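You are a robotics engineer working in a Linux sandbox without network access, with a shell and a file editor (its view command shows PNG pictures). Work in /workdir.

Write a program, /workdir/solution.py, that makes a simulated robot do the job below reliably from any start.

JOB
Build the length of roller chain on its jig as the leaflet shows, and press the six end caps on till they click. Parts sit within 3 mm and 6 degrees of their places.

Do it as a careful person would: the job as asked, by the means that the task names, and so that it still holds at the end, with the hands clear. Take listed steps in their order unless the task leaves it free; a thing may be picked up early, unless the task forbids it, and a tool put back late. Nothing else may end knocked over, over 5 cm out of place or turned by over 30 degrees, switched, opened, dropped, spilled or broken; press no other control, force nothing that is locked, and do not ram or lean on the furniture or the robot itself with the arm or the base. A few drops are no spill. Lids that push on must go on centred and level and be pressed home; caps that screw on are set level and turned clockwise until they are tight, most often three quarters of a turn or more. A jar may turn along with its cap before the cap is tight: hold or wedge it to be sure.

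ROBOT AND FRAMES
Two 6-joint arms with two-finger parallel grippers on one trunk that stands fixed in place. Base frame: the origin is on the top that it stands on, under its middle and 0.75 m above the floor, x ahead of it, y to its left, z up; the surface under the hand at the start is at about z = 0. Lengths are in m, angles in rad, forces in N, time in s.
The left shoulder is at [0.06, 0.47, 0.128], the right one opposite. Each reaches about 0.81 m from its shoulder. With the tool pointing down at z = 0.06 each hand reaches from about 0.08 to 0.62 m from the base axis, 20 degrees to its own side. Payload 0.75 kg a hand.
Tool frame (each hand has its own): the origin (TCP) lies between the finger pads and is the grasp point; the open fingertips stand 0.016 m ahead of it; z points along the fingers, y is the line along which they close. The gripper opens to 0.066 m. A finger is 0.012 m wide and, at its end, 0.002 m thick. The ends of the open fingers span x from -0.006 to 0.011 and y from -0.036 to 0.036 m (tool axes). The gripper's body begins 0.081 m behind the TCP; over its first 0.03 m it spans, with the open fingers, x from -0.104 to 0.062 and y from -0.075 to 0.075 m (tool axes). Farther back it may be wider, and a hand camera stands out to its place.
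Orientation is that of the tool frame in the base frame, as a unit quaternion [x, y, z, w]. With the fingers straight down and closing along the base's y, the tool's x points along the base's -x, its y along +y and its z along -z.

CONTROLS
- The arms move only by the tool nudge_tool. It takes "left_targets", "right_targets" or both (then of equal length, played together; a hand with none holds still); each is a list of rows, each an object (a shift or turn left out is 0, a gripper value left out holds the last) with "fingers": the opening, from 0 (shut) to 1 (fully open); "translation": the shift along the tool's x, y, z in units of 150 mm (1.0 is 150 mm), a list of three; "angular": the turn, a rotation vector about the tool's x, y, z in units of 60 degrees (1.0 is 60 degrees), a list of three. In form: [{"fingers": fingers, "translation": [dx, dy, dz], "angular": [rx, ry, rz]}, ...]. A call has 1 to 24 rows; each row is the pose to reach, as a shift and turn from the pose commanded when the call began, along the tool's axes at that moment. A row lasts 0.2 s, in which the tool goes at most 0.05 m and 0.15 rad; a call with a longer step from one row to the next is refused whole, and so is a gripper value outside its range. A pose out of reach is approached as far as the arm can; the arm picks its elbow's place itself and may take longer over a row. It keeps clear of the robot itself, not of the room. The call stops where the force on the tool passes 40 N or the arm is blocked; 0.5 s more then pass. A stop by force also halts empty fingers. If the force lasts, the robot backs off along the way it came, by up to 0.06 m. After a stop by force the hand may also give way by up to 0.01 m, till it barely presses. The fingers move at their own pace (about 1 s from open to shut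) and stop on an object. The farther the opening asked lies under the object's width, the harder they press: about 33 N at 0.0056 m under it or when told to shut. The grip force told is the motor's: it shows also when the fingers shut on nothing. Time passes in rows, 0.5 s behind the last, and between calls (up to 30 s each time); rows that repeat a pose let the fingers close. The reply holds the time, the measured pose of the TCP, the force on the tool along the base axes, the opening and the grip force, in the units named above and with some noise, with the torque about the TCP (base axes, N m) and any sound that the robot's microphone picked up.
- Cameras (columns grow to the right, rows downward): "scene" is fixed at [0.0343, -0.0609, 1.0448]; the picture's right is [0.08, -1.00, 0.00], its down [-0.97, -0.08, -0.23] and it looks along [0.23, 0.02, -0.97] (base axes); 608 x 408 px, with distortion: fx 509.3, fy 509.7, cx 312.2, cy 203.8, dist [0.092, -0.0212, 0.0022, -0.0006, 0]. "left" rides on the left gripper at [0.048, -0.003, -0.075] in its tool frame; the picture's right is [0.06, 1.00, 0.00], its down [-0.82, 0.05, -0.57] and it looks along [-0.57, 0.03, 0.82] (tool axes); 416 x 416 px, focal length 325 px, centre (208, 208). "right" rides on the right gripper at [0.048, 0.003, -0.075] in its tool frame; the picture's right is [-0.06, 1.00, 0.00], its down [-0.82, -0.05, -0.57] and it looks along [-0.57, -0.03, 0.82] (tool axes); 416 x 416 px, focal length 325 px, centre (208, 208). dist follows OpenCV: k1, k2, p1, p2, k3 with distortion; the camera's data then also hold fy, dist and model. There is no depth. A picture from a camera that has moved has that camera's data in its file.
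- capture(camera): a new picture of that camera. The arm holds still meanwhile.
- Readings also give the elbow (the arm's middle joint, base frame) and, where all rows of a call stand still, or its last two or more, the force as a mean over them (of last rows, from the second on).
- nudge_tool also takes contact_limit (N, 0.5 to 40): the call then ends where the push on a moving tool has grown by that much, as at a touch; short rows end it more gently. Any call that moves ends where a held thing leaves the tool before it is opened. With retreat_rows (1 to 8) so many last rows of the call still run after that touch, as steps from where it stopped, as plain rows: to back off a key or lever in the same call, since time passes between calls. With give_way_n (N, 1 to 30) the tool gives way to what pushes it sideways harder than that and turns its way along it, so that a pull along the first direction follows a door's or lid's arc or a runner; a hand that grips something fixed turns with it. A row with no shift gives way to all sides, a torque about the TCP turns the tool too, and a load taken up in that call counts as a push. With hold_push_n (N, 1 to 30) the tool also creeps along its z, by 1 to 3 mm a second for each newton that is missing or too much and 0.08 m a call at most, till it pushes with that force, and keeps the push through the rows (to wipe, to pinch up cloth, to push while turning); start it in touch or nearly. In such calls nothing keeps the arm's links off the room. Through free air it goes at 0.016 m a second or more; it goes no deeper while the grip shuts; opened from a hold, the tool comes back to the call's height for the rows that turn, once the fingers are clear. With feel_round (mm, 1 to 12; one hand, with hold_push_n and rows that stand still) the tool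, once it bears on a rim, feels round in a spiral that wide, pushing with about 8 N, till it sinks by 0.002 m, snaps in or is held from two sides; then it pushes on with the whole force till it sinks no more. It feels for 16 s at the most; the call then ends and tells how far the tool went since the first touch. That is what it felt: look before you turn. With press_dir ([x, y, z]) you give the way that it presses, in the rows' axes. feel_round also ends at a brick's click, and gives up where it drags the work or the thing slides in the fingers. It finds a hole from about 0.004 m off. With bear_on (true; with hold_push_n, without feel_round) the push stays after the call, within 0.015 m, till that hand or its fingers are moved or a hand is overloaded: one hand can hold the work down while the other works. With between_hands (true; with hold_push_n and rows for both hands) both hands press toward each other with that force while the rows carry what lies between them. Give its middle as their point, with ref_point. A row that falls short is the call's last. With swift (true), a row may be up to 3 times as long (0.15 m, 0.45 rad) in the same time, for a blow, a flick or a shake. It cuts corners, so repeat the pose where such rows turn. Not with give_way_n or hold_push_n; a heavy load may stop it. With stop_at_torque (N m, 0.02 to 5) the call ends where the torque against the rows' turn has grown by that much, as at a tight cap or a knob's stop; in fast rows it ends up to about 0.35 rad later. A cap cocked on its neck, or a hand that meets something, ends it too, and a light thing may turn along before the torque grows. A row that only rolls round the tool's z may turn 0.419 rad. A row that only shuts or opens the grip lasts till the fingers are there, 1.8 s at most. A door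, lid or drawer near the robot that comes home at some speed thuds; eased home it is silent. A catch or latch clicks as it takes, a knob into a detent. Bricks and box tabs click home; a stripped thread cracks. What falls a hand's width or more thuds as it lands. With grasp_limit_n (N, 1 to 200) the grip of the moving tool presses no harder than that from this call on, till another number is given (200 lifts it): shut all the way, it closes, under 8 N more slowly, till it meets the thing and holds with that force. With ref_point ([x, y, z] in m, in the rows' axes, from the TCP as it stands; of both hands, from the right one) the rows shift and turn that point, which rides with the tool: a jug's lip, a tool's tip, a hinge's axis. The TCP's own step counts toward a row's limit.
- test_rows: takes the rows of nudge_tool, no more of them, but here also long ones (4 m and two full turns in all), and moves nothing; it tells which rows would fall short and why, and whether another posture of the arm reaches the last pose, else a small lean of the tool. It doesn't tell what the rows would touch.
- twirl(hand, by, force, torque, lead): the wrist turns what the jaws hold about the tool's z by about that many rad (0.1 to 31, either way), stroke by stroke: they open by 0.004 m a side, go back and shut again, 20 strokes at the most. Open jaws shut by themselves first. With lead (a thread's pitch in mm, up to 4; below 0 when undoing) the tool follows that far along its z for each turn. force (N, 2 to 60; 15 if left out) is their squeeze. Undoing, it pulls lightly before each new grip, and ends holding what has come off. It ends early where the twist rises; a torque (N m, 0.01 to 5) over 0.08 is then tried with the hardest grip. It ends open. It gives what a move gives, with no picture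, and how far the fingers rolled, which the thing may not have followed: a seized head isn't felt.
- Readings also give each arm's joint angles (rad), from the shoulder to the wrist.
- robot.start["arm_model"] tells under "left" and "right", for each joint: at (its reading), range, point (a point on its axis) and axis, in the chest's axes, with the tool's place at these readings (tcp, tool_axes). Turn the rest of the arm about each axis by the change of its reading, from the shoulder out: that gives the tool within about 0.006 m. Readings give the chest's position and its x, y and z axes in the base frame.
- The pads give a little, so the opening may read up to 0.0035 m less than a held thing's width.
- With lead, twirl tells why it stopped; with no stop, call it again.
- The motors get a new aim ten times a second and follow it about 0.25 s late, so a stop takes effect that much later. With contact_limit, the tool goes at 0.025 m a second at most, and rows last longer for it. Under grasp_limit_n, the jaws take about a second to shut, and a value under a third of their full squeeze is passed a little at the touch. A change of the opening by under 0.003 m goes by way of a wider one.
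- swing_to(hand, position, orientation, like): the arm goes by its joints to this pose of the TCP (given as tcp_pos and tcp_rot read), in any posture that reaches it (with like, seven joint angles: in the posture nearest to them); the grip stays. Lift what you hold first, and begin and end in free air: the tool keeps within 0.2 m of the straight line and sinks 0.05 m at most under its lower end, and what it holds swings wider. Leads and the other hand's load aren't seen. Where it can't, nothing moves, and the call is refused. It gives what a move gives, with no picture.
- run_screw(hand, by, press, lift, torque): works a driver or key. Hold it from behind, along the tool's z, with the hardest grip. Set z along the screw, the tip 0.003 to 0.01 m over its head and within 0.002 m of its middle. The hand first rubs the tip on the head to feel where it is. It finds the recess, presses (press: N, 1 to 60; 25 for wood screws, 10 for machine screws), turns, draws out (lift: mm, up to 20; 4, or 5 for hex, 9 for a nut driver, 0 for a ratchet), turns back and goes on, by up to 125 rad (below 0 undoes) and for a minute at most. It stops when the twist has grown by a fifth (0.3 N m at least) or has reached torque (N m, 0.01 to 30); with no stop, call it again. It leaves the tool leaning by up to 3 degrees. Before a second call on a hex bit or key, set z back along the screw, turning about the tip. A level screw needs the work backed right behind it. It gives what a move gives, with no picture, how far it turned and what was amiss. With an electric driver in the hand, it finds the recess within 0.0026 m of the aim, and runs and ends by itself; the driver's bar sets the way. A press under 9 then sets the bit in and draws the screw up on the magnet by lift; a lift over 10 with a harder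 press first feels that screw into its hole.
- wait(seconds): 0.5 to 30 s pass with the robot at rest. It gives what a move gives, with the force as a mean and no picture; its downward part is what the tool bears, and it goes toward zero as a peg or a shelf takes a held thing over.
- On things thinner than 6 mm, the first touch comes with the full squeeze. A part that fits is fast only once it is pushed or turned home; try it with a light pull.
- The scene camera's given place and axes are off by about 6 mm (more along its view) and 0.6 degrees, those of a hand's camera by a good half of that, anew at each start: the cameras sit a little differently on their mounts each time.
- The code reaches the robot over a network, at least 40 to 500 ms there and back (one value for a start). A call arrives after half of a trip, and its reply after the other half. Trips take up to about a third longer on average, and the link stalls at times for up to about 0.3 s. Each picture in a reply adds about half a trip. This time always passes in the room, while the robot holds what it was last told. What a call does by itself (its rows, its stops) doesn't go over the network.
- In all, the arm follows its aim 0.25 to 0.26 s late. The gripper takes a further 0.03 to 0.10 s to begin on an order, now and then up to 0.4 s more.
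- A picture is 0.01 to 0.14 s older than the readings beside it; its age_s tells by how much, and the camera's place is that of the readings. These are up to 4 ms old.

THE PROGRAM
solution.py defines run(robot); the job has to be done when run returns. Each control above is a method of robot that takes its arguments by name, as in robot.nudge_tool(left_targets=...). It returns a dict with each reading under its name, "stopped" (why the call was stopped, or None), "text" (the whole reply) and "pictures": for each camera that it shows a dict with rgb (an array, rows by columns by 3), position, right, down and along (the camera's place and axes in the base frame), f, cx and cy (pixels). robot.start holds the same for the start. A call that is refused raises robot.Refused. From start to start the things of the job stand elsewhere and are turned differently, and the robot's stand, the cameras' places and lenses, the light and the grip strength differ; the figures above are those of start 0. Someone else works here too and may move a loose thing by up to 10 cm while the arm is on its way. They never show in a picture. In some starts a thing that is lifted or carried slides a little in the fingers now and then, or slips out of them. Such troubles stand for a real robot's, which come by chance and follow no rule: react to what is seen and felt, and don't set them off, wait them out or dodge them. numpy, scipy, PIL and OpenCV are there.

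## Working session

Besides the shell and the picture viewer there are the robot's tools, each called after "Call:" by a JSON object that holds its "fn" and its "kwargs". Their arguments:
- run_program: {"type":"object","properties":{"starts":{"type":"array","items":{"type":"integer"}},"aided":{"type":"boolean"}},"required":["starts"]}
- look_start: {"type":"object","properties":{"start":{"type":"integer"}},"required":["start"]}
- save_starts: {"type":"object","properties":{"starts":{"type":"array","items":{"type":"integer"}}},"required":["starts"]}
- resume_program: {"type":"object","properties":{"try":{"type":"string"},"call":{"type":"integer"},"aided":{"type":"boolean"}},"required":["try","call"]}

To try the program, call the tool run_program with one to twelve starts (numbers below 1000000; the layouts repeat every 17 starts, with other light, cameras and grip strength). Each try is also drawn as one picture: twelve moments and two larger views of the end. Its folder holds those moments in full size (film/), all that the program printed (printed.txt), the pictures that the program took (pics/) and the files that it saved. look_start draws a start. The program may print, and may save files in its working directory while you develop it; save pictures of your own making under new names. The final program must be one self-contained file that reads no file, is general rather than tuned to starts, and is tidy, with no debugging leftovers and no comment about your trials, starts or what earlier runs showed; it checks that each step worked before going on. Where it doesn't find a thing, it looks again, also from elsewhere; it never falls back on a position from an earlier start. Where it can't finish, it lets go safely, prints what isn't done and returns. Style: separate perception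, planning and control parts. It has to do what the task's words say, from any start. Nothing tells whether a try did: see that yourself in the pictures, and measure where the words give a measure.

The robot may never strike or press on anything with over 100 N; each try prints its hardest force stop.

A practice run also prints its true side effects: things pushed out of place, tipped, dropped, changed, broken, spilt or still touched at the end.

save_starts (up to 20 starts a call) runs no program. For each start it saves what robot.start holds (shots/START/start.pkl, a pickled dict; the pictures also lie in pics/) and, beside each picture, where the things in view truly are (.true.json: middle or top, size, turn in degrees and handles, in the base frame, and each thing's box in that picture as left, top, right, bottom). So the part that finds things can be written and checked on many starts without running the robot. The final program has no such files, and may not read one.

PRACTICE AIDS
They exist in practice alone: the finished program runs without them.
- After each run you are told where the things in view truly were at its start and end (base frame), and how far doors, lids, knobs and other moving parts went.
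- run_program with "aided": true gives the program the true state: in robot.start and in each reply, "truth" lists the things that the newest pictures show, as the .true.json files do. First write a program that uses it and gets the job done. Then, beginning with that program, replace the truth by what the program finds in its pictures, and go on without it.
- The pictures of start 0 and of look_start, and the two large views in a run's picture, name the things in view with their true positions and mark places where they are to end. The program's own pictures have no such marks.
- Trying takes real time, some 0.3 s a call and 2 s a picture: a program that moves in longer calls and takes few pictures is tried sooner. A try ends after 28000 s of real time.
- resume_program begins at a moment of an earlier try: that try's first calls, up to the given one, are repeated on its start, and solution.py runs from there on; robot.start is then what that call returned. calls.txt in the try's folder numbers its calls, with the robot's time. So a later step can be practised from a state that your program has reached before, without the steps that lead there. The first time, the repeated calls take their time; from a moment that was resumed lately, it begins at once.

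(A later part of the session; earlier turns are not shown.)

```bash
cd /workdir; cat src/h_planning.py src/hh_moves.py
```

```text
# ======================================================================================================
# Planning: room for the arms, routes and places to look from
# ======================================================================================================

# Balls that cover a finger and the hand's body, with a margin that grows away from the fingertips (mm, tool axes).
FINGER_BALLS = np.array([(x, y, z, radius) for z, far, near, y, radius in (
    (15.6, -1.2, 6.7, 1.0, 1.0), (12.5, -1.8, 6.8, 1.8, 2.2), (8, -2.6, 6.8, 2.9, 3.6), (2, -3.6, 6.9, 4.4, 5.2),
    (-6, -5, 7, 6.3, 7.2), (-16, -7, 7.2, 9, 9.5), (-28, -9.5, 8.5, 12.5, 12), (-44, -12, 11, 15.5, 15.5),
    (-63, -9, 9, 16, 19)) for x in (far, near)]) * MM
BODY_BALLS = np.array([(x, y, -90, 26) for x in (-9, 9) for y in (-62, -37, -12, 12, 37, 62)]
                      + [(x, y, z, 31) for x, z in ((-72, -127), (-89, -114)) for y in (-7, 7)]
                      + [(0, 0, -125, 41), (0, 0, -165, 45), (0, 0, -200, 50), (51, 0, -80, 19), (34, 0, -82, 15),
                         (-46, 0, -132, 24), (-36, 0, -101, 21)]) * MM
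FOREARM_RADIUS, UPPER_ARM_RADIUS = 0.05, 0.052
BASE_GUARD = post_shape('arm base', (114, 82))        # the robot keeps its hands out of this,
FINGER_LEEWAY = 10 * MM                               # but lets the fingers in by so much
CLEAR_HEIGHT = 0.18         # nothing on the table but the leaflet reaches so high
SIGHT_ANGLE = 28 * DEG      # between the fingers and the middle of what they leave free of the picture


def hand_balls(opening, load=None):
    """Balls in the tool's frame; a load is a Thing whose pose is given in that frame."""
    finger = FINGER_BALLS + [0, opening / 2, 0, 0]
    held = [] if load is None else [np.column_stack([carry(load.pose, load.shape.balls[:, :3]), load.shape.balls[:, 3]])]
    return np.vstack([finger, finger * [1, -1, 1, 1], BODY_BALLS] + held)


def room(kin, path, balls, things):
    """For each posture of the path, the least room that hand and forearm have to the things and to the robot."""
    chains = [kin.chain(q) for q in path]
    elbows, wrists = (np.array([chain[1][i] for chain in chains]) for i in (2, 3))
    forearm = wrists[:, None] + np.linspace(0.2, 1, 5)[:, None] * (elbows - wrists)[:, None]
    true = np.array([carry(kin.tool(q), balls[:, :3]) for q in path])
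    read = np.array([carry(chain[0], balls[:, :3]) for chain in chains])
    guards = [Thing(POLE, pose(0.1 * UP)), Thing(BASE_GUARD, pose([*kin.shoulder[:2], 0.1]))]       # lifted off the table
    own = 2 * len(FINGER_BALLS) + len(BODY_BALLS)
    guarded = balls[:own, 3] - FINGER_LEEWAY * (np.arange(own) < 2 * len(FINGER_BALLS))
    upper = np.array([rot_z(kin.sign * q[0]) @ rot_y(q[1]) @ UP for q in path])[:, None]
    along = np.clip(((read - kin.shoulder) * upper).sum(2), 0, UPPER_ARM[2])[..., None]
    return np.min([gaps(true, balls[:, 3], things).min(1), gaps(read[:, :own] + 0.1 * UP, guarded, guards).min(1),
                   gaps(forearm, FOREARM_RADIUS, list(things) + BODY[:1]).min(1),
                   (norm(read - kin.shoulder - along * upper) - balls[:, 3]).min(1) - UPPER_ARM_RADIUS], 0)


def strain(kin, q):
    """What a posture costs: near full stretch, a joint's end or a straight wrist the arm is less exact."""
    stretch = norm(kin.chain(q)[1][3] - kin.shoulder)
    spare = np.minimum(q - JOINT_LOW, JOINT_HIGH - q)
    return (max(stretch - 0.54, 0) / 0.035) ** 2 + (np.maximum(1 - spare / 0.12, 0) ** 2).sum() \
        + (max(0.6 - q[4], 0) / 0.3) ** 2


def within_reach(kin, T):
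    """The joint angles for this pose; where it is out of reach, those for a pose nearer to the shoulder."""
    wrist = T[:3, 3] - HAND_LENGTH * T[:3, 2] - kin.shoulder
    out = np.hypot(wrist[0], wrist[1])
    most = np.sqrt(max((WRIST_REACH - 0.008) ** 2 - wrist[2] ** 2, 0.01))
    return np.clip(kin.solve(shifted(T, wrist * [1, 1, 0] * min(most / out - 1, 0)), False), JOINT_LOW, JOINT_HIGH)


def rise(kin, q, balls, height):
    """The postures from q up to where the hand and its load are wholly above this height."""
    T = kin.tool(q)
    lack = height - (carry(T, balls[:, :3])[:, 2] - balls[:, 3]).min()
    return [q] + [within_reach(kin, shifted(T, h * UP)) for h in np.linspace(0, lack, max(int(lack / 0.02) + 2, 1))[1:]
                  if lack > 0]


def in_rows(kin, postures, step=0.03, turn=0.1):
    """A path through the postures, cut into rows that are no longer than this."""
    postures = np.array(postures)
    lengths = [0.0]
    for a, b in zip(postures, postures[1:]):
        twists = np.array([kin.jacobian(q) @ (b - a) for q in (a, (a + b) / 2, b)])
        lengths.append(lengths[-1] + max(norm(twists[:, :3]).max() / step, norm(twists[:, 3:]).max() / turn,
                                         np.abs(b - a).max() / turn / 1.5, 1e-6))
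    marks = np.linspace(0, lengths[-1], int(np.ceil(lengths[-1])) + 1)[1:]
    return np.column_stack([np.interp(marks, lengths, joint) for joint in postures.T])


def route(kin, start, goal, balls, things):
    """Rows that go up, over everything and down to the goal, or None. Close postures are joined directly."""
    def clear(postures, margin, floor):
        path = in_rows(kin, postures, 0.012, 0.06)
        lowest = min((carry(kin.tool(q), balls[:, :3])[:, 2] - balls[:, 3]).min() for q in path)
        ends = room(kin, [postures[0], postures[-1]], balls, things).min()
        return lowest > floor and room(kin, path, balls, things).min() > min(margin, ends - 0.002)

    if norm(kin.tool(start)[:3, 3] - kin.tool(goal)[:3, 3]) < 0.06 and clear([start, goal], 0.012, 0):
        return in_rows(kin, [start, goal])
    up, down = rise(kin, start, balls, CLEAR_HEIGHT + 0.01), rise(kin, goal, balls, CLEAR_HEIGHT + 0.01)[::-1]
    for attempt in range(150):
        stray = min(attempt, 30) / 30 * (CHANCE.normal(size=6) * [0.3, 0.25, 0.3, 0.4, 0.4, 0.6] - [0, 0.3, 0, 0, 0, 0])
        over = [up[-1], np.clip((up[-1] + down[0]) / 2 + stray, JOINT_LOW, JOINT_HIGH), down[0]]
        if clear(over, 0.015, CLEAR_HEIGHT - 0.012):
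            return in_rows(kin, up + over + down)
    return None


def viewpoints(kin, q_now, target, height, things, earlier, tilts=(8, 22, 36), roll_worth=0.0, across=(0, 0, 0)):
    """Postures with the hand at this height from which the camera sees the target, best first: from another side
    than in the earlier views, as much across the given direction as it can, and with one of the tilts if it can."""
    options = []
    for azimuth, tilt in grid(np.arange(-180, 180, 22.5), [*tilts, max(tilts) + 12]) * DEG:
        turn = hand_turn(azimuth, tilt - SIGHT_ANGLE)
        sight = turn @ [-np.sin(SIGHT_ANGLE), 0, np.cos(SIGHT_ANGLE)]
        to_eye = turn @ kin.mount()[:3, 3]
        eye = target + sight * (height + to_eye[2] - target[2]) / sight[2]
        q = kin.solve(pose(eye - to_eye, turn))
        if q is not None:
            news = min([angle_between(sight, target - view.eye) + roll_worth * angle_between(turn[:, 1], view.tool[:3, 1])
                        for view in earlier] + [0.7 + roll_worth])
            hidden = any(thing.hides(target[None], eye, 0.004)[0] for thing in things
                         if thing.distance(target[None])[0] > 0.012)
            options.append((0.05 * np.abs(q - q_now).max() + 0.1 * strain(kin, q) + 2 * (sight @ across) ** 2 + hidden - news
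                            + 0.6 * (tilt > (max(tilts) + 1) * DEG) + 0.04 * CHANCE.random(), tuple(q)))
    balls = hand_balls(FULL_OPENING)
    return (np.array(q) for _, q in sorted(options) if room(kin, [np.array(q)], balls, things)[0] > 0.012)


# ======================================================================================================
# Planning: grasps, and the moves that take a part to its slot
# ======================================================================================================

EYE_IN_TOOL = np.array([48, 0, -75]) * MM


class Grasp:
    """A way to hold a part: the pads close on a point in it, which lies so deep along the fingers (mm). With a roll,
    the hand comes from the part's side."""

    def __init__(self, point, azimuth, lean, depth, width, cost, roll=0.0):
        self.pinch = np.array([0.175 * depth, 0, depth]) * MM
        self.pose = pose(np.array(point) * MM, rot_x(roll) @ hand_turn(azimuth * DEG, lean * DEG)) @ pose(-self.pinch)
        self.width, self.at_tips = width * MM, depth > 15.5
        x, _, z = inverse(self.pose)[:3, 3] - EYE_IN_TOOL
        self.cost = cost + min(max(7 - np.arctan2(-x, z) / DEG, 0) / 4, 1.5) ** 2       # the feet should be in sight


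def grasps(height, azimuth, width, leans, best_lean, depths, cost, offsets=(0,), roll=0.0):
    return [Grasp((x, 0, height), azimuth, lean, depth, width, cost + min(((lean - best_lean) / 35) ** 2, 2) + 0.4 * i, roll)
            for lean in leans for i, depth in enumerate(depths) for x in offsets]


def turns(count, flips):
    return [pose(turn=rot_z(2 * np.pi * i / count)) @ flip for i in range(count) for flip in flips]


ENDS, SIDES_ON = 90, 0      # the azimuths at which the fingers close along a link and across it
GRASPS = {
    PIN_LINK: grasps(60, ENDS, 37.1, range(-35, 76, 10), 33, (4, 12, 14.5), 0)
    + grasps(45, ENDS, 37.1, range(35, 76, 10), 40, (4, 12, 14.5), 0.2)
    + grasps(80, ENDS, 37.1, range(-35, 76, 10), 25, (4, 12, 14.5), 0.6)
    + grasps(105, ENDS, 37.1, range(-35, 76, 10), 20, (4, 12, 15), 1.5)
    + grasps(45, ENDS, 37.1, (-120, -105, -90, -75, -60, -50, 85, 100, 115), 0, (13,), -1),
    INNER_LINK: grasps(7, ENDS, 47.4, range(-45, 66, 10), 25, (11.5, 13.5), 0)
    + grasps(7, SIDES_ON, 15.7, range(-30, 46, 15), 0, (11.5, 13.5), 0.5)
    + grasps(7, SIDES_ON, 15.7, range(-60, 61, 15), 0, (13,), 1.5, (-16, 16))
    + grasps(7, SIDES_ON, 14, (-20, 0, 20, 40), 0, (13,), 0, (0, -12, 12), QUARTER),
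    OUTER_PLATE: grasps(1.1, SIDES_ON, 15.7, range(-30, 46, 10), 0, (12,), 0)
    + grasps(1.1, SIDES_ON, 15.7, (0,), 0, (15.6,), 1.5) + grasps(1.1, ENDS, 47.4, range(-30, 31, 15), 0, (15.6,), 2.5),
    ROLLER: grasps(96, SIDES_ON, 20.5, range(-45, 76, 10), 5, (4, 9.5), 0),
    END_CAP: grasps(8.5, SIDES_ON, 15.8, range(-40, 66, 10), 5, (12, 13.5), 0)
    + grasps(6.5, SIDES_ON, 15.8, [*range(-150, -115, 5), *range(125, 151, 5)], 0, (13.5,), 0)}
# How the shut fingertips may be set on a part to press it down.
PRESSES = {shape: grasps(top + 3.5, ENDS, 0, range(35, 76, 10), 45, (16.6,), 0)
           for shape, top in ((PIN_LINK, 11.1), (INNER_LINK, 14), (OUTER_PLATE, 2.2))}
PRESSES[END_CAP] = grasps(14.7, SIDES_ON, 0, (0, 10), 0, (16.6,), 0) + grasps(17, SIDES_ON, 0, (20, 35), 0, (16.6,), 1)
SYMMETRIES = {shape: turns(count, [pose()] + [shape.flip] * flips) for shape, count, flips in (
    (PIN_LINK, 2, False), (INNER_LINK, 2, True), (OUTER_PLATE, 2, True), (ROLLER, 16, True), (END_CAP, 16, False))}
# How a part may be set down on the way: its turn and the yaws to try.
WAYSIDE_RESTS = {PIN_LINK: [(rot_x(92.2 * DEG), range(0, 360, 30)), (np.eye(3), range(0, 180, 30))],
                 OUTER_PLATE: [(np.eye(3), range(0, 180, 30))],
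                 INNER_LINK: [(np.eye(3), range(0, 180, 30)), (rot_x(QUARTER), range(0, 180, 45))],
                 ROLLER: [(np.eye(3), [0])], END_CAP: [(np.eye(3), [0]), (rot_x(103 * DEG), range(0, 360, 45))]}
PICK_SPARES, RELEASE_SPARE = (18 * MM, 8 * MM, 4 * MM), 7 * MM      # how much wider than the part the fingers stand
HOVER = 22 * MM
EXTRA_MOVE = 3.0
STRAYING = 3 * MM * circle(np.arange(8) * np.pi / 4)        # how far beside its goal a hand may come down


class Hold:
    """A hand at a site: the part's pose there, the fingers' opening, and how far above that pose the hand stops."""

    def __init__(self, cost, T=None, opening=0.0, short=0.0):
        self.cost, self.pose, self.opening, self.short = cost, T, opening, short


class Site:
    """A place where a part is taken up or set down. It goes straight up or down there by the lift."""

    def __init__(self, shape, T, things, shunned=(), slot=None, risk=0.0):
        self.shape, self.pose, self.slot, self.shunned, self.risk = shape, T, slot, shunned, risk
        self.things = things
        self.lift = HOVER + (0.01 if slot is None else slot.depth)
        self.most_fall = 0.0 if slot is None else max(slot.depth - 0.035, 0)
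        self.spares = PICK_SPARES if slot is None else (RELEASE_SPARE,)
        self.known_reaches, self.known_holds = {}, {}

    def reaches(self, kin, grasp):
        """The like poses of the part that the arm reaches with this grasp, as (cost, pose), the cheapest first."""
        if (kin, grasp) not in self.known_reaches:
            found = []
            for T in self.pose @ np.array(SYMMETRIES[self.shape]):
                tool = T @ grasp.pose
                if tool[2, 2] < -0.25 and abs(tool[2, 1]) < 0.38:
                    high = kin.solve(shifted(tool, self.lift * UP))
                    low = None if high is None else kin.solve(tool)
                    if low is not None and np.abs(high - low).max() < 1:
                        failures = sum(side == kin.side and norm(to_twist(inverse(failed) @ tool) * SHUN_SCALE) < 1
                                       for side, failed in self.shunned)
                        found.append((max(strain(kin, high), strain(kin, low)) + 10 * tool[2, 1] ** 2 + 2.5 * failures
                                      + self.risk, T))
            self.known_reaches[kin, grasp] = sorted(found, key=lambda entry: entry[0])
        return self.known_reaches[kin, grasp]

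    def least_cost(self, kin, grasp):
        return min([cost for cost, _ in self.reaches(kin, grasp)[:1]] + [np.inf])

    def hold(self, kin, grasp):
        """The best hold with this grasp that has room."""
        if (kin, grasp) not in self.known_holds:
            best = Hold(np.inf)
            for (cost, T), (i, spare) in itertools.product(self.reaches(kin, grasp), enumerate(self.spares)):
                if cost + 0.7 * i < best.cost:
                    hold = self.try_hold(kin, T, grasp.pose, min(grasp.width + spare, FULL_OPENING))
                    hold.cost += cost + 0.7 * i
                    best = min(best, hold, key=lambda option: option.cost)
            self.known_holds[kin, grasp] = best
        return self.known_holds[kin, grasp]

    def try_hold(self, kin, T, grasp_pose, opening, grace=0.0):
        """What it costs in room and in fall to come down to the part at this pose, or to leave from it."""
        heights = np.linspace(0, self.lift, int(self.lift / 0.008) + 2)
        path = [kin.solve(shifted(T @ grasp_pose, height * UP)) for height in heights]
        if any(q is None for q in path):
            return Hold(np.inf)
        bare, laden = hand_balls(opening), hand_balls(opening, Thing(self.shape, inverse(grasp_pose)))
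        things = around(self.things, carry(T, self.shape.middle), None, 0.35) + [Thing(self.shape, T)]
        tight = room(kin, path, bare, things) < -0.5 * MM - grace
        lowest = np.flatnonzero(tight).max() + 2 if tight.any() else 0
        if lowest >= len(path) or heights[lowest] > self.most_fall + 5 * grace * bool(self.most_fall):
            return Hold(np.inf)
        upper = rise(kin, path[-1], laden, CLEAR_HEIGHT + 0.01)
        if min(room(kin, upper, laden, things[:-1]).min(), room(kin, upper, bare, things).min()) < -grace:
            return Hold(np.inf)
        wide = bare + np.outer(np.clip((0.01 - bare[:, 2]) * 0.12, 0, 0.009), [0, 0, 0, 1])
        squeeze = max(-room(kin, path[lowest::2] + upper, wide, things).min(), 0)
        tips = bare[bare[:, 2] > 0]
        graze = gaps(carry(kin.tool(path[lowest]), tips[:, :3]) + STRAYING[:, None], tips[:, 3], things[:-1]).min()
        return Hold((squeeze / 0.006) ** 2 + (min(graze + 0.5 * MM, 0) / MM) ** 2
                    + 2 * heights[lowest] / (self.most_fall + MM), T, opening, heights[lowest])


SHUN_SCALE = np.array([1 / 0.025] * 3 + [1 / 0.3] * 3)


class Move:
    """One hand takes a part from one site to another."""

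    def __init__(self, cost, kin=None, grasp=None, start=None, end=None):
        self.cost, self.kin, self.grasp, self.start, self.end = cost, kin, grasp, start, end
        self.part = self.slot = None


def best_move(kins, start, end, limit=np.inf):
    options = [(grasp.cost + start.least_cost(kin, grasp), kin, grasp) for kin in kins for grasp in GRASPS[start.shape]]
    options = [(cost + end.least_cost(kin, grasp), kin, grasp) for cost, kin, grasp in options if cost < limit]
    best = Move(np.inf)
    for bound, kin, grasp in sorted(options, key=lambda option: option[0]):
        if bound >= min(best.cost, limit):
            break
        cost = grasp.cost + start.hold(kin, grasp).cost
        if cost < min(best.cost, limit) and cost + end.hold(kin, grasp).cost < best.cost:
            best = Move(cost + end.hold(kin, grasp).cost, kin, grasp, start, end)
    return best


def waysides(shape, rests, things, near, shunned=()):
    """Sites on the bare table where a part can wait for another grasp: between the arms, or near a given point."""
    points = grid(np.arange(0.12, 0.45, 0.02), np.arange(-0.4, 0.41, 0.02), [0.02])
    free = np.min([thing.distance(points * [1, 1, 0] + height * UP) for thing in things for height in (0.005, 0.1)], 0)
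    spots = []
    for y in (0, 0, near[1] / 4, -near[1] / 8, near[1] / 2):
        merit = np.minimum(free, 0.075) - 0.25 * np.abs(points[:, 1] - y) - 0.08 * np.abs(points[:, 0] - 0.22) \
            - (free < 0.04) - sum(norm(points - spot) < 0.055 for spot in spots + [near])
        spots.append(points[merit.argmax()])
    poses = [pose(spot * [1, 1, 0], rot_z(yaw * DEG)) @ resting(shape, turn, shape.middle[2])
             for turn, yaws in rests for spot in spots for yaw in yaws]
    return [Site(shape, T, things, shunned, risk=2.0 * (shape is PIN_LINK and T[2, 2] > 0.5)) for T in poses
            if min(thing.distance(carry(T, shape.balls[:, :3])).min() for thing in things) > 0.022]


def plan_set_down(kin, held, width, tool, things):
    """A move that sets down a part which lies thus in the fingers: squarely if it can, else as it hangs."""
    actual = Grasp((0, 0, 0), 0, 0, 0, width / MM, 0)
    actual.pose = inverse(held.pose)
    best = Move(np.inf)
    for rests in (WAYSIDE_RESTS[held.shape], [(hand_turn(0, 0) @ held.pose[:3, :3], range(0, 360, 45))]):
        for site in waysides(held.shape, rests, things, tool[:3, 3]) if best.kin is None else ():
            site.most_fall = 0.02
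            if best.cost > 1 and site.least_cost(kin, actual) < best.cost and site.hold(kin, actual).cost < best.cost:
                best = Move(site.hold(kin, actual).cost, kin, actual, None, site)
    return best


def plan_press(kins, slot, things):
    """A move of the shut fingertips down onto the slot's part."""
    site = Site(slot.shape, slot.pose, [thing for thing in things if thing is not slot], slot=slot)
    return min([Move(np.inf)] + [Move(press.cost + site.hold(kin, press).cost, kin, press, None, site)
                                 for kin in kins for press in PRESSES.get(slot.shape, ())], key=lambda move: move.cost)


def plan_part(kins, part, slot, slots, things, shunned):
    """The first move of the best way to fill the slot with the part: straight there, or by way of a wayside. A pin
    link can also go by way of another of the slots: into an empty one, or after the link in a filled one has moved on."""
    things = [thing for thing in things if thing is not part]
    start, end = Site(part.shape, part.pose, things, shunned), Site(part.shape, slot.pose, things, shunned, slot)
    best = best_move(kins, start, end)
    for other in slots:
        if other.shape is part.shape is PIN_LINK and other is not slot and best.cost > EXTRA_MOVE:
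            rest = [thing for thing in things if thing is not other]
            move = best_move(kins, start, Site(part.shape, other.pose, rest, shunned, other))
            if other.filled:
                onward = best_move(kins, Site(part.shape, other.pose, rest + [part], shunned),
                                   Site(part.shape, slot.pose, rest + [part], shunned, slot))
                move, onward.cost, onward.part = onward, move.cost + onward.cost + EXTRA_MOVE, other
            best = min(best, move, key=lambda option: option.cost)
    stops = waysides(part.shape, WAYSIDE_RESTS[part.shape], things, part.middle, shunned) if best.cost > EXTRA_MOVE else ()
    for count, wayside in enumerate(stops):
        if best.cost < EXTRA_MOVE + 1 + 0.25 * count:
            break
        second = best_move(kins, wayside, end, best.cost - EXTRA_MOVE)
        first = best_move(kins, start, wayside, best.cost - EXTRA_MOVE - second.cost) if second.kin else second
        if first.cost + second.cost + EXTRA_MOVE < best.cost:
            best = Move(first.cost + second.cost + EXTRA_MOVE, first.kin, first.grasp, start, wayside)
    if best.kin is not None:
        best.part, best.slot = best.part or part, best.end.slot or slot
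    return best


def plan_step(kins, scene, things, shunned, latest):
    """The next move towards filling one of the slots that are due, or None. Parts and slots are paired across the
    table; the part that was last set down goes first."""
    slots = sorted(scene.due, key=lambda slot: slot.middle[1])
    parts = sorted((part for part in scene.loose if part.shape is slots[0].shape), key=lambda part: part.middle[1])
    pairs = list(zip(parts, slots))[::-1]
    pairs = [pair for pair in [latest] if pair and pair[0] in parts and pair[1] in slots] + pairs
    best = Move(np.inf)
    for part, slot in pairs:
        best = min(best, plan_part(kins, part, slot, scene.slots, things, shunned), key=lambda move: move.cost)
        if best.cost < 3 * EXTRA_MOVE:
            break
    return best if best.kin else None
```

```bash
cd /workdir; cat src/g_find.py; cat dev/p1run.py
```

```text
# ======================================================================================================
# Perception: finding the trays, the leaflet and the parts
# ======================================================================================================

SIGHT_RANGE = 0.45
SURE, LIKELY, DOUBTFUL = 0.55, 0.44, 0.3        # shares of a thing's edges that the pictures bear out
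QUARTER = np.pi / 2
# How a part may lie: its turn, the yaws to try, and how far along its own z the spot that gives it away may be (mm).
USUAL_RESTS = [(PIN_LINK, np.eye(3), range(0, 180, 10), 0), (INNER_LINK, np.eye(3), range(0, 180, 12), 0),
               (OUTER_PLATE, np.eye(3), range(0, 180, 12), 0), (ROLLER, np.eye(3), [0], 0),
               (END_CAP, np.eye(3), [0], 0), (END_CAP, rot_x(QUARTER), range(0, 360, 20), 7)]
OTHER_RESTS = [(INNER_LINK, rot_x(QUARTER), range(0, 180, 12), 7)] \
    + [(shape, turn, range(0, 360, 15), 0) for shape in (INNER_LINK, OUTER_PLATE)
       for turn in (rot_y(20 * DEG), rot_x(22 * DEG))]


def find_tray(views, shape, low, high):
    """The tray within these bounds, or None."""
    chart = Chart(low, high, 2 * MM)
    tray = Thing(shape, chart.best_outline(chart.outlines(views, 16 * MM, 2 * MM), shape, ACROSS + steps(44, 2) * DEG)[1])
    fit(views, [Guess(tray, ON_TABLE)], (6, 4, 2))
    return tray if support(views, tray)[0] > DOUBTFUL else None


def find_leaflet(views):
    poses = [pose([0.5, 0, 6 * MM], rot_z(ACROSS + yaw) @ rot_x(-30 * DEG)) for yaw in steps(27, 3) * DEG]
    leaflet = search(views, LEAFLET, poses, grid(steps(0.12, 0.006), steps(0.25, 0.01), [0]), 3)[0][1]
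    fit(views, [Guess(leaflet, ON_TABLE, pose(leaflet.pose[:3, 3]))], (10, 6, 4, 2))
    return leaflet if support(views, leaflet)[0] > LIKELY else None


def floor_height(points, fixtures):
    """The height of the table, or of the fixture, under each point."""
    height = np.zeros(len(points))
    for thing in fixtures:
        own = carry(inverse(thing.pose), points)
        for x, y, a, b, _, top in thing.shape.boxes:
            height = np.maximum(height, top * ((np.abs(own[:, 0] - x) < a) & (np.abs(own[:, 1] - y) < b)))
    return height


def resting(shape, turn, along=0.0):
    """The shape's pose when it rests so turned on z = 0, with that point of its own z axis over the origin."""
    return pose(-turn[:, 2] * [1, 1, 0] * along - (np.vstack(shape.solids) @ turn[2]).min() * UP, turn)


def odd_spots(views, low, high, fixtures, others):
    """Places just above the table or a fixture where the views agree that something lies, the clearest first."""
    def raised(places):
        return np.column_stack([places[:, :2], np.minimum(floor_height(places, fixtures) + 7 * MM, 25 * MM)])

    chart = Chart(low, high, 2.5 * MM)
    points = raised(chart.places.reshape(-1, 3))
    votes = np.array([np.where(norm(points - view.eye) < SIGHT_RANGE,
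                               view.pick(view.oddness(fixtures, others), view.project(points)), np.inf) for view in views])
    count = np.isfinite(votes).sum(0)
    agreed = np.where(count > 1, np.take_along_axis(np.sort(votes, 0), count[None] // 4, 0)[0], 0)
    odd = cv2.GaussianBlur(agreed.reshape(chart.places.shape[:2]), (0, 0), 2).ravel()
    points, odd, spots = points[odd > 0.2], odd[odd > 0.2], []
    while odd.any():
        peak = spot = points[odd.argmax()]
        for _ in range(3):
            spot = points[(norm(points - spot) < 0.022) & (odd > 0.6 * odd.max())].mean(0)
        spots.append(raised(spot[None])[0])
        odd[np.minimum(norm(points - peak), norm(points - spot)) < 0.018] = 0
    return spots


def views_of(views, point, scenery, most=6):
    """The nearest of the views that show the point."""
    showing = [view for view in views if norm(view.eye - point) < SIGHT_RANGE and view.shows(point[None], scenery)[0]]
    return sorted(showing, key=lambda view: norm(view.eye - point))[:most]


def around(things, point, but=None, within=0.15):
    return [thing for thing in things if thing is not but and thing.distance(point[None])[0] < within]


def suits(shape, colour):
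    """Caps are orange, rollers blue, and the rest is steel."""
    red, green, blue = colour + 5
    if shape is END_CAP:
        return red > 1.33 * green
    return blue > 1.25 * red if shape is ROLLER else red < 1.2 * green and blue < 1.7 * red


def refit(views, part, scenery, tilt=0.01):
    """Fits a part that is known within a few millimetres, and notes how well the views bear it out. A cap looks much
    the same either way up, so both ways are tried."""
    def fitted(T):
        poses = [about @ pose(turn=rot_z(yaw)) @ inverse(about) @ T for yaw in yaws]
        found = search(views, part.shape, poses, grid(steps(3 * MM, MM), steps(3 * MM, MM), [0]), 0.8, scenery)[0][1]
        fit(views, [Guess(found, [2 * MM, 2 * MM, 0.7 * MM + 0.02 * tilt, tilt, tilt, 0.1])],
            (2.5, 1.5, 1.5) if tilt < 0.05 else (4, 3, 2.5, 2, 1.5), scenery)
        found.share, amount = support(views, found, scenery)
        found.evidence = (found.share - DOUBTFUL) * amount
        return found

    scenery, about = around(scenery, part.middle, part), pose(part.middle)
    yaws = steps(0 if part.shape.round and abs(part.pose[2, 2]) > 0.9 else 6, 3) * DEG
    ways = [part.pose] + [part.pose @ part.shape.flip] * (part.shape is END_CAP)
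    return max(map(fitted, ways), key=lambda found: found.share + 0.01 * found.pose[2, 2])


def sunk(part, things):
    """Whether the part reaches into the table or into one of the things; those drawn with room to spare aside."""
    things = [thing for thing in things if thing not in BODY and thing.shape is not LEAFLET]
    return gaps(carry(part.pose, part.shape.balls[:, :3]), np.zeros(1), things).min() < -2.5 * MM \
        or any(thing.shape is part.shape and norm(thing.middle - part.middle) < 8 * MM for thing in things)


def rested(views, spot, rests, fixtures, scenery):
    """For each way to rest, the part that fits best near the spot, with its score."""
    colours = [view.colours(view.project(spot[None]))[0] for view in views]
    floors = np.unique(floor_height(spot + grid(steps(8 * MM, 8 * MM), steps(8 * MM, 8 * MM), [0]), fixtures))
    shifts, trials = grid(steps(12 * MM, 2 * MM), steps(12 * MM, 2 * MM), [0]), []
    for (shape, turn, yaws, along), floor in itertools.product(rests, floors):
        if np.mean([suits(shape, colour) for colour in colours]) > 0.3:
            rest = resting(shape, turn, along * MM)
            poses = [pose([*spot[:2], floor], rot_z(yaw * DEG)) @ rest for yaw in yaws]
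            trials.append(search(views[:4], shape, poses, shifts, 1.6, scenery)[0])
    return sorted(trials, key=lambda trial: -trial[0])[:4]


def toppled(views, spot, shape, scenery):
    """Ways in which a long part may lie or lean near the spot, with their scores. A stretch of its shaft is sought
    first, and then where along that the ends are."""
    shaft, stretches, trials = SHAFTS[shape], [], []
    for yaw in np.arange(0, 360, 6) * DEG:
        poses = [pose(spot, rot_z(yaw) @ rot_x(lean * DEG)) for lean in (108, 99, 90, 81, 72, 60, 45, 30)]
        shifts = grid(steps(24 * MM, 2 * MM), [0], steps(15 * MM, 3 * MM) + 6 * MM) @ rot_z(yaw).T
        stretches.append(search(views[:5], shaft, poses, shifts, 1.6, scenery)[0])
    for _, stretch in sorted(stretches, key=lambda entry: -entry[0])[:4]:
        fit(views, [Guess(stretch, [3 * MM] * 3 + [0.1] * 3)], (4, 3, 2, 1.5), scenery)
        about = pose(stretch.middle, stretch.pose[:3, :3])
        poses = [about @ pose(turn=flip) @ pose((along - shape.middle[2]) * UP)
                 for flip in (np.eye(3), rot_x(np.pi)) for along in steps(0.072, 0.008)]
        poses = [T for T in poses if not sunk(Thing(shape, shifted(T, 2 * MM * UP)), scenery)]
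        shifts = grid(steps(MM, MM), steps(2 * MM, 2 * MM), steps(4 * MM, MM)) @ about[:3, :3].T
        trials += sorted(search(views, shape, poses, shifts, 0.8, scenery), key=lambda trial: -trial[1].evidence)[:2]
    return trials


def identify(views, trials, scenery, tilt):
    """The part among the trials that best explains what the views show, or None."""
    parts = [refit(views, part, scenery, tilt) for score, part in trials if score > 0.2]
    return max((part for part in parts if part.evidence > 35 and not sunk(part, scenery)),
               key=lambda part: part.evidence, default=None)


def in_hand(view, held, pinch):
    """The held part as the view shows it, in the tool's frame. It may have slid between the fingers. That it has
    turned there is believed only if the view shows it clearly, since a part that is seen end on may seem so anyway."""
    def slides(half, step):
        return grid(steps(half, step), [0], steps(half, step)) @ view.tool[:3, :3].T

    def fitted(part):
        fit([view], [Guess(part, [1.5 * MM, 0.5 * MM, 1.5 * MM, 0.015, 0.03, 0.06], about)], (7, 5, 3, 2, 1.5))
        part.share, amount = support([view], part)
        part.evidence = (part.share - 0.2) * amount
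        return part

    def sought(poses, shifts):
        return [fitted(part) for _, part in search([view], held.shape, poses, shifts, 2.5)[:3]]

    expected = view.tool @ held.pose
    about = view.tool @ pose(pinch, frame_along([0, 1, 0], held.pose[:3, 2] + 0.01 * UP))
    same = fitted(Thing(held.shape, expected))
    slid = sought([shifted(expected, slide) for slide in slides(12 * MM, 4 * MM)], slides(2.4 * MM, 1.2 * MM))
    turned = sought([about @ pose(turn=rot_y(turn)) @ inverse(about) @ expected for turn in steps(28, 2) * DEG],
                    slides(12 * MM, 1.2 * MM))
    best = max([same] + slid, key=lambda part: part.share + 0.04 * (part is same) - 0.005 * norm(part.middle - same.middle) / MM)
    best = max([best] + [part for part in turned if part.share > best.share + 0.1 and part.evidence > best.evidence],
               key=lambda part: part.share)
    best.pose = inverse(view.tool) @ best.pose
    return best


# ======================================================================================================
# Perception: what is known of the table
# ======================================================================================================

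PIN_TOP = 156.5 * MM
# The leaflet's steps: the part, its places along the jig (in half pitches), its height when seated, and the height
# at which it first meets the jig or the pins.
STEPS = [(PIN_LINK, (-4, 0, 4), 11.3 * MM, JIG.high[2]), (INNER_LINK, (-2, 2), 22.2 * MM, PIN_TOP),
         (OUTER_PLATE, (-4, 0, 4), 36.1 * MM, PIN_TOP), (ROLLER, (-5, -3, -1, 1, 3, 5), 38.5 * MM, PIN_TOP),
         (END_CAP, (-5, -3, -1, 1, 3, 5), 147.9 * MM, PIN_TOP)]
# The share of a part's edges that shows when it is on its seat, and that the chain without it does not mimic.
SEATED = {PIN_LINK: 0.4, INNER_LINK: 0.22, OUTER_PLATE: 0.36, ROLLER: 0.45, END_CAP: 0.45}
TABLE_HALF_WIDTH = 0.66


class Slot(Thing):
    """A part's place in the chain."""

    def __init__(self, shape, T, entry, number):
        super().__init__(shape, T)
        self.name = '%s %d' % (shape.name, number)
        self.depth = entry - T[2, 3]
        self.tried = self.filled = self.checked = self.home = False


class Scene:
    """The jig with its slots, the trays, the leaflet and the loose parts."""

    def __init__(self, jig):
        self.jig, self.trays, self.leaflet, self.loose = jig, [], None, []
        self.slots = [Slot(shape, jig.pose @ pose([place * PIN_X * MM, 0, seat]), entry, i + 1)
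                      for shape, places, seat, entry in STEPS for i, place in enumerate(places)]
        self.low = np.array([-0.03, jig.pose[1, 3] - TABLE_HALF_WIDTH + 0.03])
        self.high = np.array([0.7, jig.pose[1, 3] + TABLE_HALF_WIDTH - 0.03])

    @property
    def fixtures(self):
        return [self.jig] + self.trays

    @property
    def others(self):
        return BODY + [self.leaflet] * (self.leaflet is not None) + self.loose + [slot for slot in self.slots if slot.filled]

    @property
    def things(self):
        return self.fixtures + self.others

    def lacks(self, shape):
        return sum(slot.shape is shape and not slot.filled for slot in self.slots) \
            > sum(part.shape is shape for part in self.loose)

    @property
    def complete(self):
        return not any(self.lacks(step[0]) for step in STEPS)

    @property
    def due(self):
        """The empty slots of the leaflet's first unfinished step."""
        empty = [slot for slot in self.slots if not slot.filled]
        return [slot for slot in empty if slot.shape is empty[0].shape]

    def vacate(self, slot):
        """Counts the part in this slot as a loose one, and returns it."""
        slot.filled = slot.checked = slot.home = False
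        self.loose.append(Thing(slot.shape, slot.pose))
        return self.loose[-1]

    def find_fixtures(self, views):
        middle = self.jig.pose[1, 3]
        trays = [find_tray(views, PLATE_TRAY, (0, middle - 0.05), (0.6, self.high[1] + 0.05)),
                 find_tray(views, ROLLER_TRAY, (0, self.low[1] - 0.05), (0.6, middle + 0.05))]
        self.trays = [tray for tray in trays if tray is not None]
        self.leaflet = find_leaflet(views) or self.leaflet

    def spots(self, views):
        return odd_spots(views, self.low, self.high, self.fixtures, self.others)

    def explain(self, views, spot, any_posture):
        """The lacking part that gives this spot away, or None."""
        showing, scenery = views_of(views, spot, self.things), around(self.things, spot, within=0.2)
        if len(showing) < 2 or any(part.distance(spot[None])[0] < 8 * MM for part in self.loose):
            return None
        rests = [rest for rest in USUAL_RESTS + OTHER_RESTS * any_posture if self.lacks(rest[0])]
        trials = rested(showing, spot, rests, self.fixtures, scenery)
        for shape in SHAFTS:
            trials += toppled(showing, spot, shape, scenery) if any_posture and self.lacks(shape) else []
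        return identify(showing, trials, scenery, 0.12 if any_posture else 0.01)

    def blind_spots(self, views):
        """Places within the arms' reach that hardly any view shows."""
        points = grid(np.arange(0, 0.58, 0.03), np.arange(self.low[1], self.high[1], 0.03), [0.025])
        points = points[(np.hypot(points[:, 0] - 0.06, np.abs(points[:, 1]) - 0.47) < 0.6)
                        & (gaps(points, np.zeros(1), self.others) > 0.02)]
        counts = sum(view.shows(points, self.others) & (norm(points - view.eye) < SIGHT_RANGE) for view in views)
        points, spots = points[counts < 3], []
        while len(points):
            spots.append(points[(norm(points[:, None] - points) < 0.07).sum(1).argmax()])
            points = points[norm(points - spots[-1]) > 0.07]
        return spots

    def find_parts(self, views):
        """Adds the parts that lie as usual and show clearly."""
        for most in (45, 10):
            for spot in [] if self.complete else self.spots(views)[:most]:
                part = self.explain(views, spot, False)
                if part is not None and part.share > SURE:
                    self.loose.append(part)

    def find_odd_parts(self, views):
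        """Adds, of each kind that is lacking, the likeliest part in any posture."""
        spots, added = [] if self.complete else self.spots(views)[:8], set()
        for part in sorted(filter(None, (self.explain(views, spot, True) for spot in spots)), key=lambda part: -part.evidence):
            if part.share > LIKELY and part.shape not in added and not sunk(part, self.loose):
                self.loose.append(part)
                added.add(part.shape)

    def follow(self, views, part):
        """Fits a loose part anew. Returns whether it is still there."""
        things = [thing for thing in self.things if thing is not part]
        level, tilted = (refit(views, part, things, tilt) for tilt in (0.01, 0.12))
        best = tilted if tilted.share > level.share + 0.06 else level
        part.share = best.share
        if best.share > LIKELY - 0.04:
            part.pose = best.pose
        return best.share > LIKELY - 0.04

    def forget_moved_parts(self, views):
        for part in list(self.loose):
            showing = views_of(views, part.middle, [thing for thing in self.things if thing is not part])
            enough = min(part.share - 0.08, SURE)
            if sunk(part, self.slots) or not (showing and self.follow(showing, part) and part.share > enough):
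                self.loose.remove(part)

    def strays(self, views):
        """The trays and parts that the views should show well but don't."""
        strays = []
        for thing in self.trays + self.loose:
            near = [view for view in views if norm(view.eye - thing.middle) < SIGHT_RANGE - 0.07]
            share, amount = support(near, thing, around(self.things, thing.middle, thing))
            if amount > 80 and share < DOUBTFUL and refit(near, thing, self.things).share < DOUBTFUL + 0.05:
                strays.append(thing)
        return strays

    def seated(self, views, slot):
        """Whether the views show a part on the slot's seat, and do not show it better farther up."""
        scenery, shifts = around(self.things, slot.middle, slot), grid(steps(MM, MM), steps(MM, MM), [0])
        heights = np.arange(-1, slot.depth / MM + 4, 1.5) * MM
        scores = np.array([search(views, slot.shape, [shifted(slot.pose, height * UP)], shifts, 0.8, scenery)[0][0]
                           for height in heights])
        seated = scores[heights < 3 * MM].max()
        note('seat', slot.name, round(seated, 2), round(scores.max(), 2), heights[scores.argmax()] * 1000)
        return seated > max(SEATED[slot.shape], scores.max() - 0.08)

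def run(robot):
    rig=Rig(robot,Hand); arm=rig.arms[0]; k=arm.kin; start=inverse(k.read_pose(arm.q))
    for az in (-20,-45,-65,-90,-115):
      for lean,flip,z in ((30,0,0.018),(-30,180,0.018),(45,0,0.018),(45,0,0.06),(-30,150,0.018)):
        a=az*DEG; rows=[]; rs=np.arange(0.15,0.08,-0.004); poses=[]
        for r,h in [(0.2,0.2),(0.2,z)]+[(r,z) for r in rs]:
            T=pose([0.06+r*np.cos(a),0.47+r*np.sin(a),h],hand_turn(a+np.pi+flip*DEG,lean*DEG)); poses.append(T); t=to_twist(start@T)
            rows.append({'translation':(t[:3]/ROW_SHIFT).tolist(),'angular':(t[3:]/ROW_TURN).tolist(),'fingers':0.3})
        if k.solve(poses[8]) is None: continue
        try: txt=robot.test_rows(left_targets=rows)['text']
        except robot.Refused as e: txt='REFUSED '+str(e)
        b=hand_balls(0.02); G=[Thing(BASE_GUARD, pose([*k.shoulder[:2], 0.1]))]
        mine=[gaps(carry(T,b[:,:3])+0.1*UP,b[:,3],G).min() for T in poses]
        print(az,lean,flip,z,'mine first bad row',1+next(i for i,m in enumerate(mine+[-1]) if m<0),txt.replace('\n',' ')[:330])
```

```bash
cd /workdir; ls runs | tail -20; head -c 2500 runs/023*/printed.txt; grep -h -i "meet the robot" runs/025_start179/*.txt | head -5 | cut -c1-600; cat src/d_kinematics.py
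```

```text
024_start157
024_start158
024_start159
024_start161
024_start162
024_start163
024_start164
024_start167
025_start171
025_start174
025_start175
025_start177
025_start179
025_start180
025_start181
025_start182
025_start183
025_start184
025_start185
025_start186
-20 -30 180 0.018 mine first bad row 9 left hand would fall short: row 13, 14, 15, 16, 17, 18, 19, 20 (row 13: the arm would meet the robot's body; short by 0.006 m and 0.0 rad; no clear posture reaches the last pose from here)
-20 -30 150 0.018 mine first bad row 8 left hand would fall short: row 7, 8, 9, 10, 11, 12, 13, 14, 15, 16, 17, 18, 19, 20 (row 7: the arm would meet the robot's body; short by 0.004 m and 0.0 rad; no clear posture reaches the last pose from here)
-45 -30 180 0.018 mine first bad row 9 left hand would fall short: row 13, 14, 15, 16, 17, 18, 19, 20 (row 13: the arm would meet the robot's body; short by 0.005 m and 0.0 rad; no clear posture reaches the last pose from here)
-45 -30 150 0.018 mine first bad row 8 left hand would fall short: row 10, 11, 12, 13, 14, 15, 16, 17, 18, 19, 20 (row 10: the arm would meet the robot's body; short by 0.006 m and 0.0 rad; no clear posture reaches the last pose from here)
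-65 -30 180 0.018 mine first bad row 9 left hand would fall short: row 13, 14, 15, 16, 17, 18, 19, 20 (row 13: the arm would meet the robot's body; short by 0.003 m and 0.0 rad; no clear posture reaches the last pose from here)
-65 -30 150 0.018 mine first bad row 8 left hand would fall short: row 10, 11, 12, 13, 14, 15, 16, 17, 18, 19, 20 (row 10: the arm would meet the robot's body; short by 0.003 m and 0.0 rad; no clear posture reaches the last pose from here)
-90 -30 180 0.018 mine first bad row 9 left hand would fall short: row 13, 14, 15, 16, 17, 18, 19, 20 (row 13: the arm would meet the robot's body; short by 0.003 m and 0.0 rad; no clear posture reaches the last pose from here)
-90 -30 150 0.018 mine first bad row 8 left hand would fall short: row 8, 9, 10, 11, 12, 13, 14, 15, 16, 17, 18, 19, 20 (row 8: the arm would meet the robot's body; short by 0.005 m and 0.0 rad; no clear posture reaches the last pose from here)
-115 -30 180 0.018 mine first bad row 9 left hand would fall short: row 14, 15, 16, 17, 18, 19, 20 (row 14: the arm would meet the robot's body; short by 0.006 m and 0.0 rad; no clear posture reaches the last pose from here)
-115 -30 150 0.018 mine first bad row 8 left hand would fall short: row 8, 9, 10, 11, 12, 13, 14, 15, 16, 17, 18, 19, 20 (row 8: the arm would meet the robot's body; short by 0.004 m and 0.0 rad; no clear posture reaches the last pose from here)
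#380    !! None ["left hand out of reach, approached as far as the arm can: row 10 (row 10: the arm would meet the robot's body; short by 0.015 m and 0.0 rad)"]
#476    !! None ["left hand out of reach, approached as far as the arm can: row 8 (row 8: the arm would meet the robot's body; short by 0.007 m and 0.0 rad)"]
#571    !! None ["left hand out of reach, approached as far as the arm can: row 8 (row 8: the arm would meet the robot's body; short by 0.007 m and 0.0 rad)"]
#669    !! None ["left hand out of reach, approached as far as the arm can: row 10 (row 10: the arm would meet the robot's body; short by 0.015 m and 0.0 rad)"]
#762    !! None ["left hand out of reach, approached as far as the arm can: row 8 (row 8: the arm would meet the robot's body; short by 0.006 m and 0.0 rad)"]


# ======================================================================================================
# Kinematics
# ======================================================================================================

SIDES = ('left', 'right')
UPPER_ARM = np.array([0.0595, 0.0, 0.3])
FOREARM, HAND_LENGTH, WRIST_REACH = 0.3, 0.2, 0.592
JOINT_LOW = np.array([-2.9, -1.72, 0.1, -2.8, 0.2, -2.9])
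JOINT_HIGH = np.array([2.9, 1.17, 3.02, 2.8, 2.12, 2.9])
FULL_OPENING = 0.066


class Kinematics:
    """One arm's joints, and how its true hand and camera stand off from what the motors read."""

    # Spread of the errors: camera mount (6), joint zeros (6), the arm's stand (6).
    SPREAD = np.r_[3 * MM, 3 * MM, 6 * MM, [0.005] * 3, 0.015, 0.02, 0.02, 0.05, 0.05, 0.05, [3 * MM] * 3, [0.008] * 3]

    def __init__(self, side):
        self.side = side
        self.sign = 1.0 if side == 'right' else -1.0
        self.shoulder = np.array([0.06, -0.47 * self.sign, 0.128])
        self.errors = np.zeros(18)
        self.given_mount = np.eye(4)

    def chain(self, q):
        """The tool's pose, and a point on each joint's axis with that axis."""
        R1 = rot_z(self.sign * q[0])
        elbow = self.shoulder + R1 @ rot_y(q[1]) @ UPPER_ARM
        R3 = R1 @ rot_y(q[1] + q[2])
        wrist = elbow + FOREARM * R3[:, 2]
        R5 = R3 @ rot_z(self.sign * q[3]) @ rot_y(q[4])
        tool = pose(wrist + HAND_LENGTH * R5[:, 2], R5 @ rot_z(self.sign * q[5]))
        points = np.array([self.shoulder, self.shoulder, elbow, wrist, wrist, wrist])
        axes = np.array([self.sign * UP, R1[:, 1], R1[:, 1], self.sign * R3[:, 2], R5[:, 1], self.sign * R5[:, 2]])
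        return tool, points, axes

    def read_pose(self, q):
        return self.chain(q)[0]

    def jacobian(self, q):
        tool, points, axes = self.chain(q)
        return np.vstack([np.cross(axes, tool[:3, 3] - points).T, axes.T])

    def stand(self):
        return pose(self.shoulder) @ from_twist(self.errors[12:]) @ pose(-self.shoulder)

    def tool(self, q):
        return self.stand() @ self.read_pose(q + self.errors[6:12])

    def mount(self):
        return self.given_mount @ from_twist(self.errors[:6])

    def camera(self, q):
        return self.tool(q) @ self.mount()

    def camera_by_errors(self, q):
        """How the camera moves, as a twist in its own frame, with each of the errors."""
        _, points, axes = self.chain(q + self.errors[6:12])
        to_camera = adjoint(inverse(self.camera(q)) @ self.stand())
        return np.hstack([np.eye(6), to_camera @ np.vstack([np.cross(points, axes).T, axes.T]),
                          to_camera @ adjoint(pose(self.shoulder))])

    def refine(self, q, position, turn, turn_noise):
        """Joint angles that agree with the coarse angle readings and with the finer readings of the pose."""
        read = self.read_pose(q)
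        miss = np.r_[position - read[:3, 3], Rotation.from_matrix(turn @ read[:3, :3].T).as_rotvec()]
        weights = np.r_[[1 / (0.12 * MM)] * 3, [1 / turn_noise] * 3]
        A = np.vstack([self.jacobian(q) * weights[:, None], np.eye(6) / 0.001])
        return q + np.linalg.lstsq(A, np.r_[miss * weights, np.zeros(6)], rcond=None)[0]

    def solve(self, T, checked=True):
        """The joint readings that bring the true tool to this pose, or None if it is out of reach."""
        T = inverse(self.stand()) @ T
        wrist = T[:3, 3] - HAND_LENGTH * T[:3, 2] - self.shoulder
        upper, distance = norm(UPPER_ARM), norm(wrist)
        if checked and not (0.13 < distance < WRIST_REACH and np.hypot(wrist[0], wrist[1]) > 0.03):
            return None
        crank = np.arctan2(UPPER_ARM[0], UPPER_ARM[2])
        bend = np.arccos(np.clip((distance ** 2 - upper ** 2 - FOREARM ** 2) / (2 * upper * FOREARM), -1, 1))
        waist = np.arctan2(wrist[1], wrist[0])
        lift = np.arctan2(np.hypot(wrist[0], wrist[1]), wrist[2]) - crank \
            - np.arctan2(FOREARM * np.sin(bend), upper + FOREARM * np.cos(bend))
        M = (rot_z(waist) @ rot_y(lift + bend + crank)).T @ T[:3, :3]
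        q = np.array([self.sign * waist, lift, bend + crank, self.sign * np.arctan2(M[1, 2], M[0, 2]),
                      np.arccos(np.clip(M[2, 2], -1, 1)), self.sign * np.arctan2(M[2, 1], -M[2, 0])])
        q -= self.errors[6:12]
        return q if not checked or (np.all(q > JOINT_LOW) and np.all(q < JOINT_HIGH)) else None


def hand_turn(azimuth, lean):
    """The fingers point down and lean towards the azimuth; the camera is behind them and looks that way."""
    return rot_z(azimuth) @ rot_y(np.pi - lean)
```

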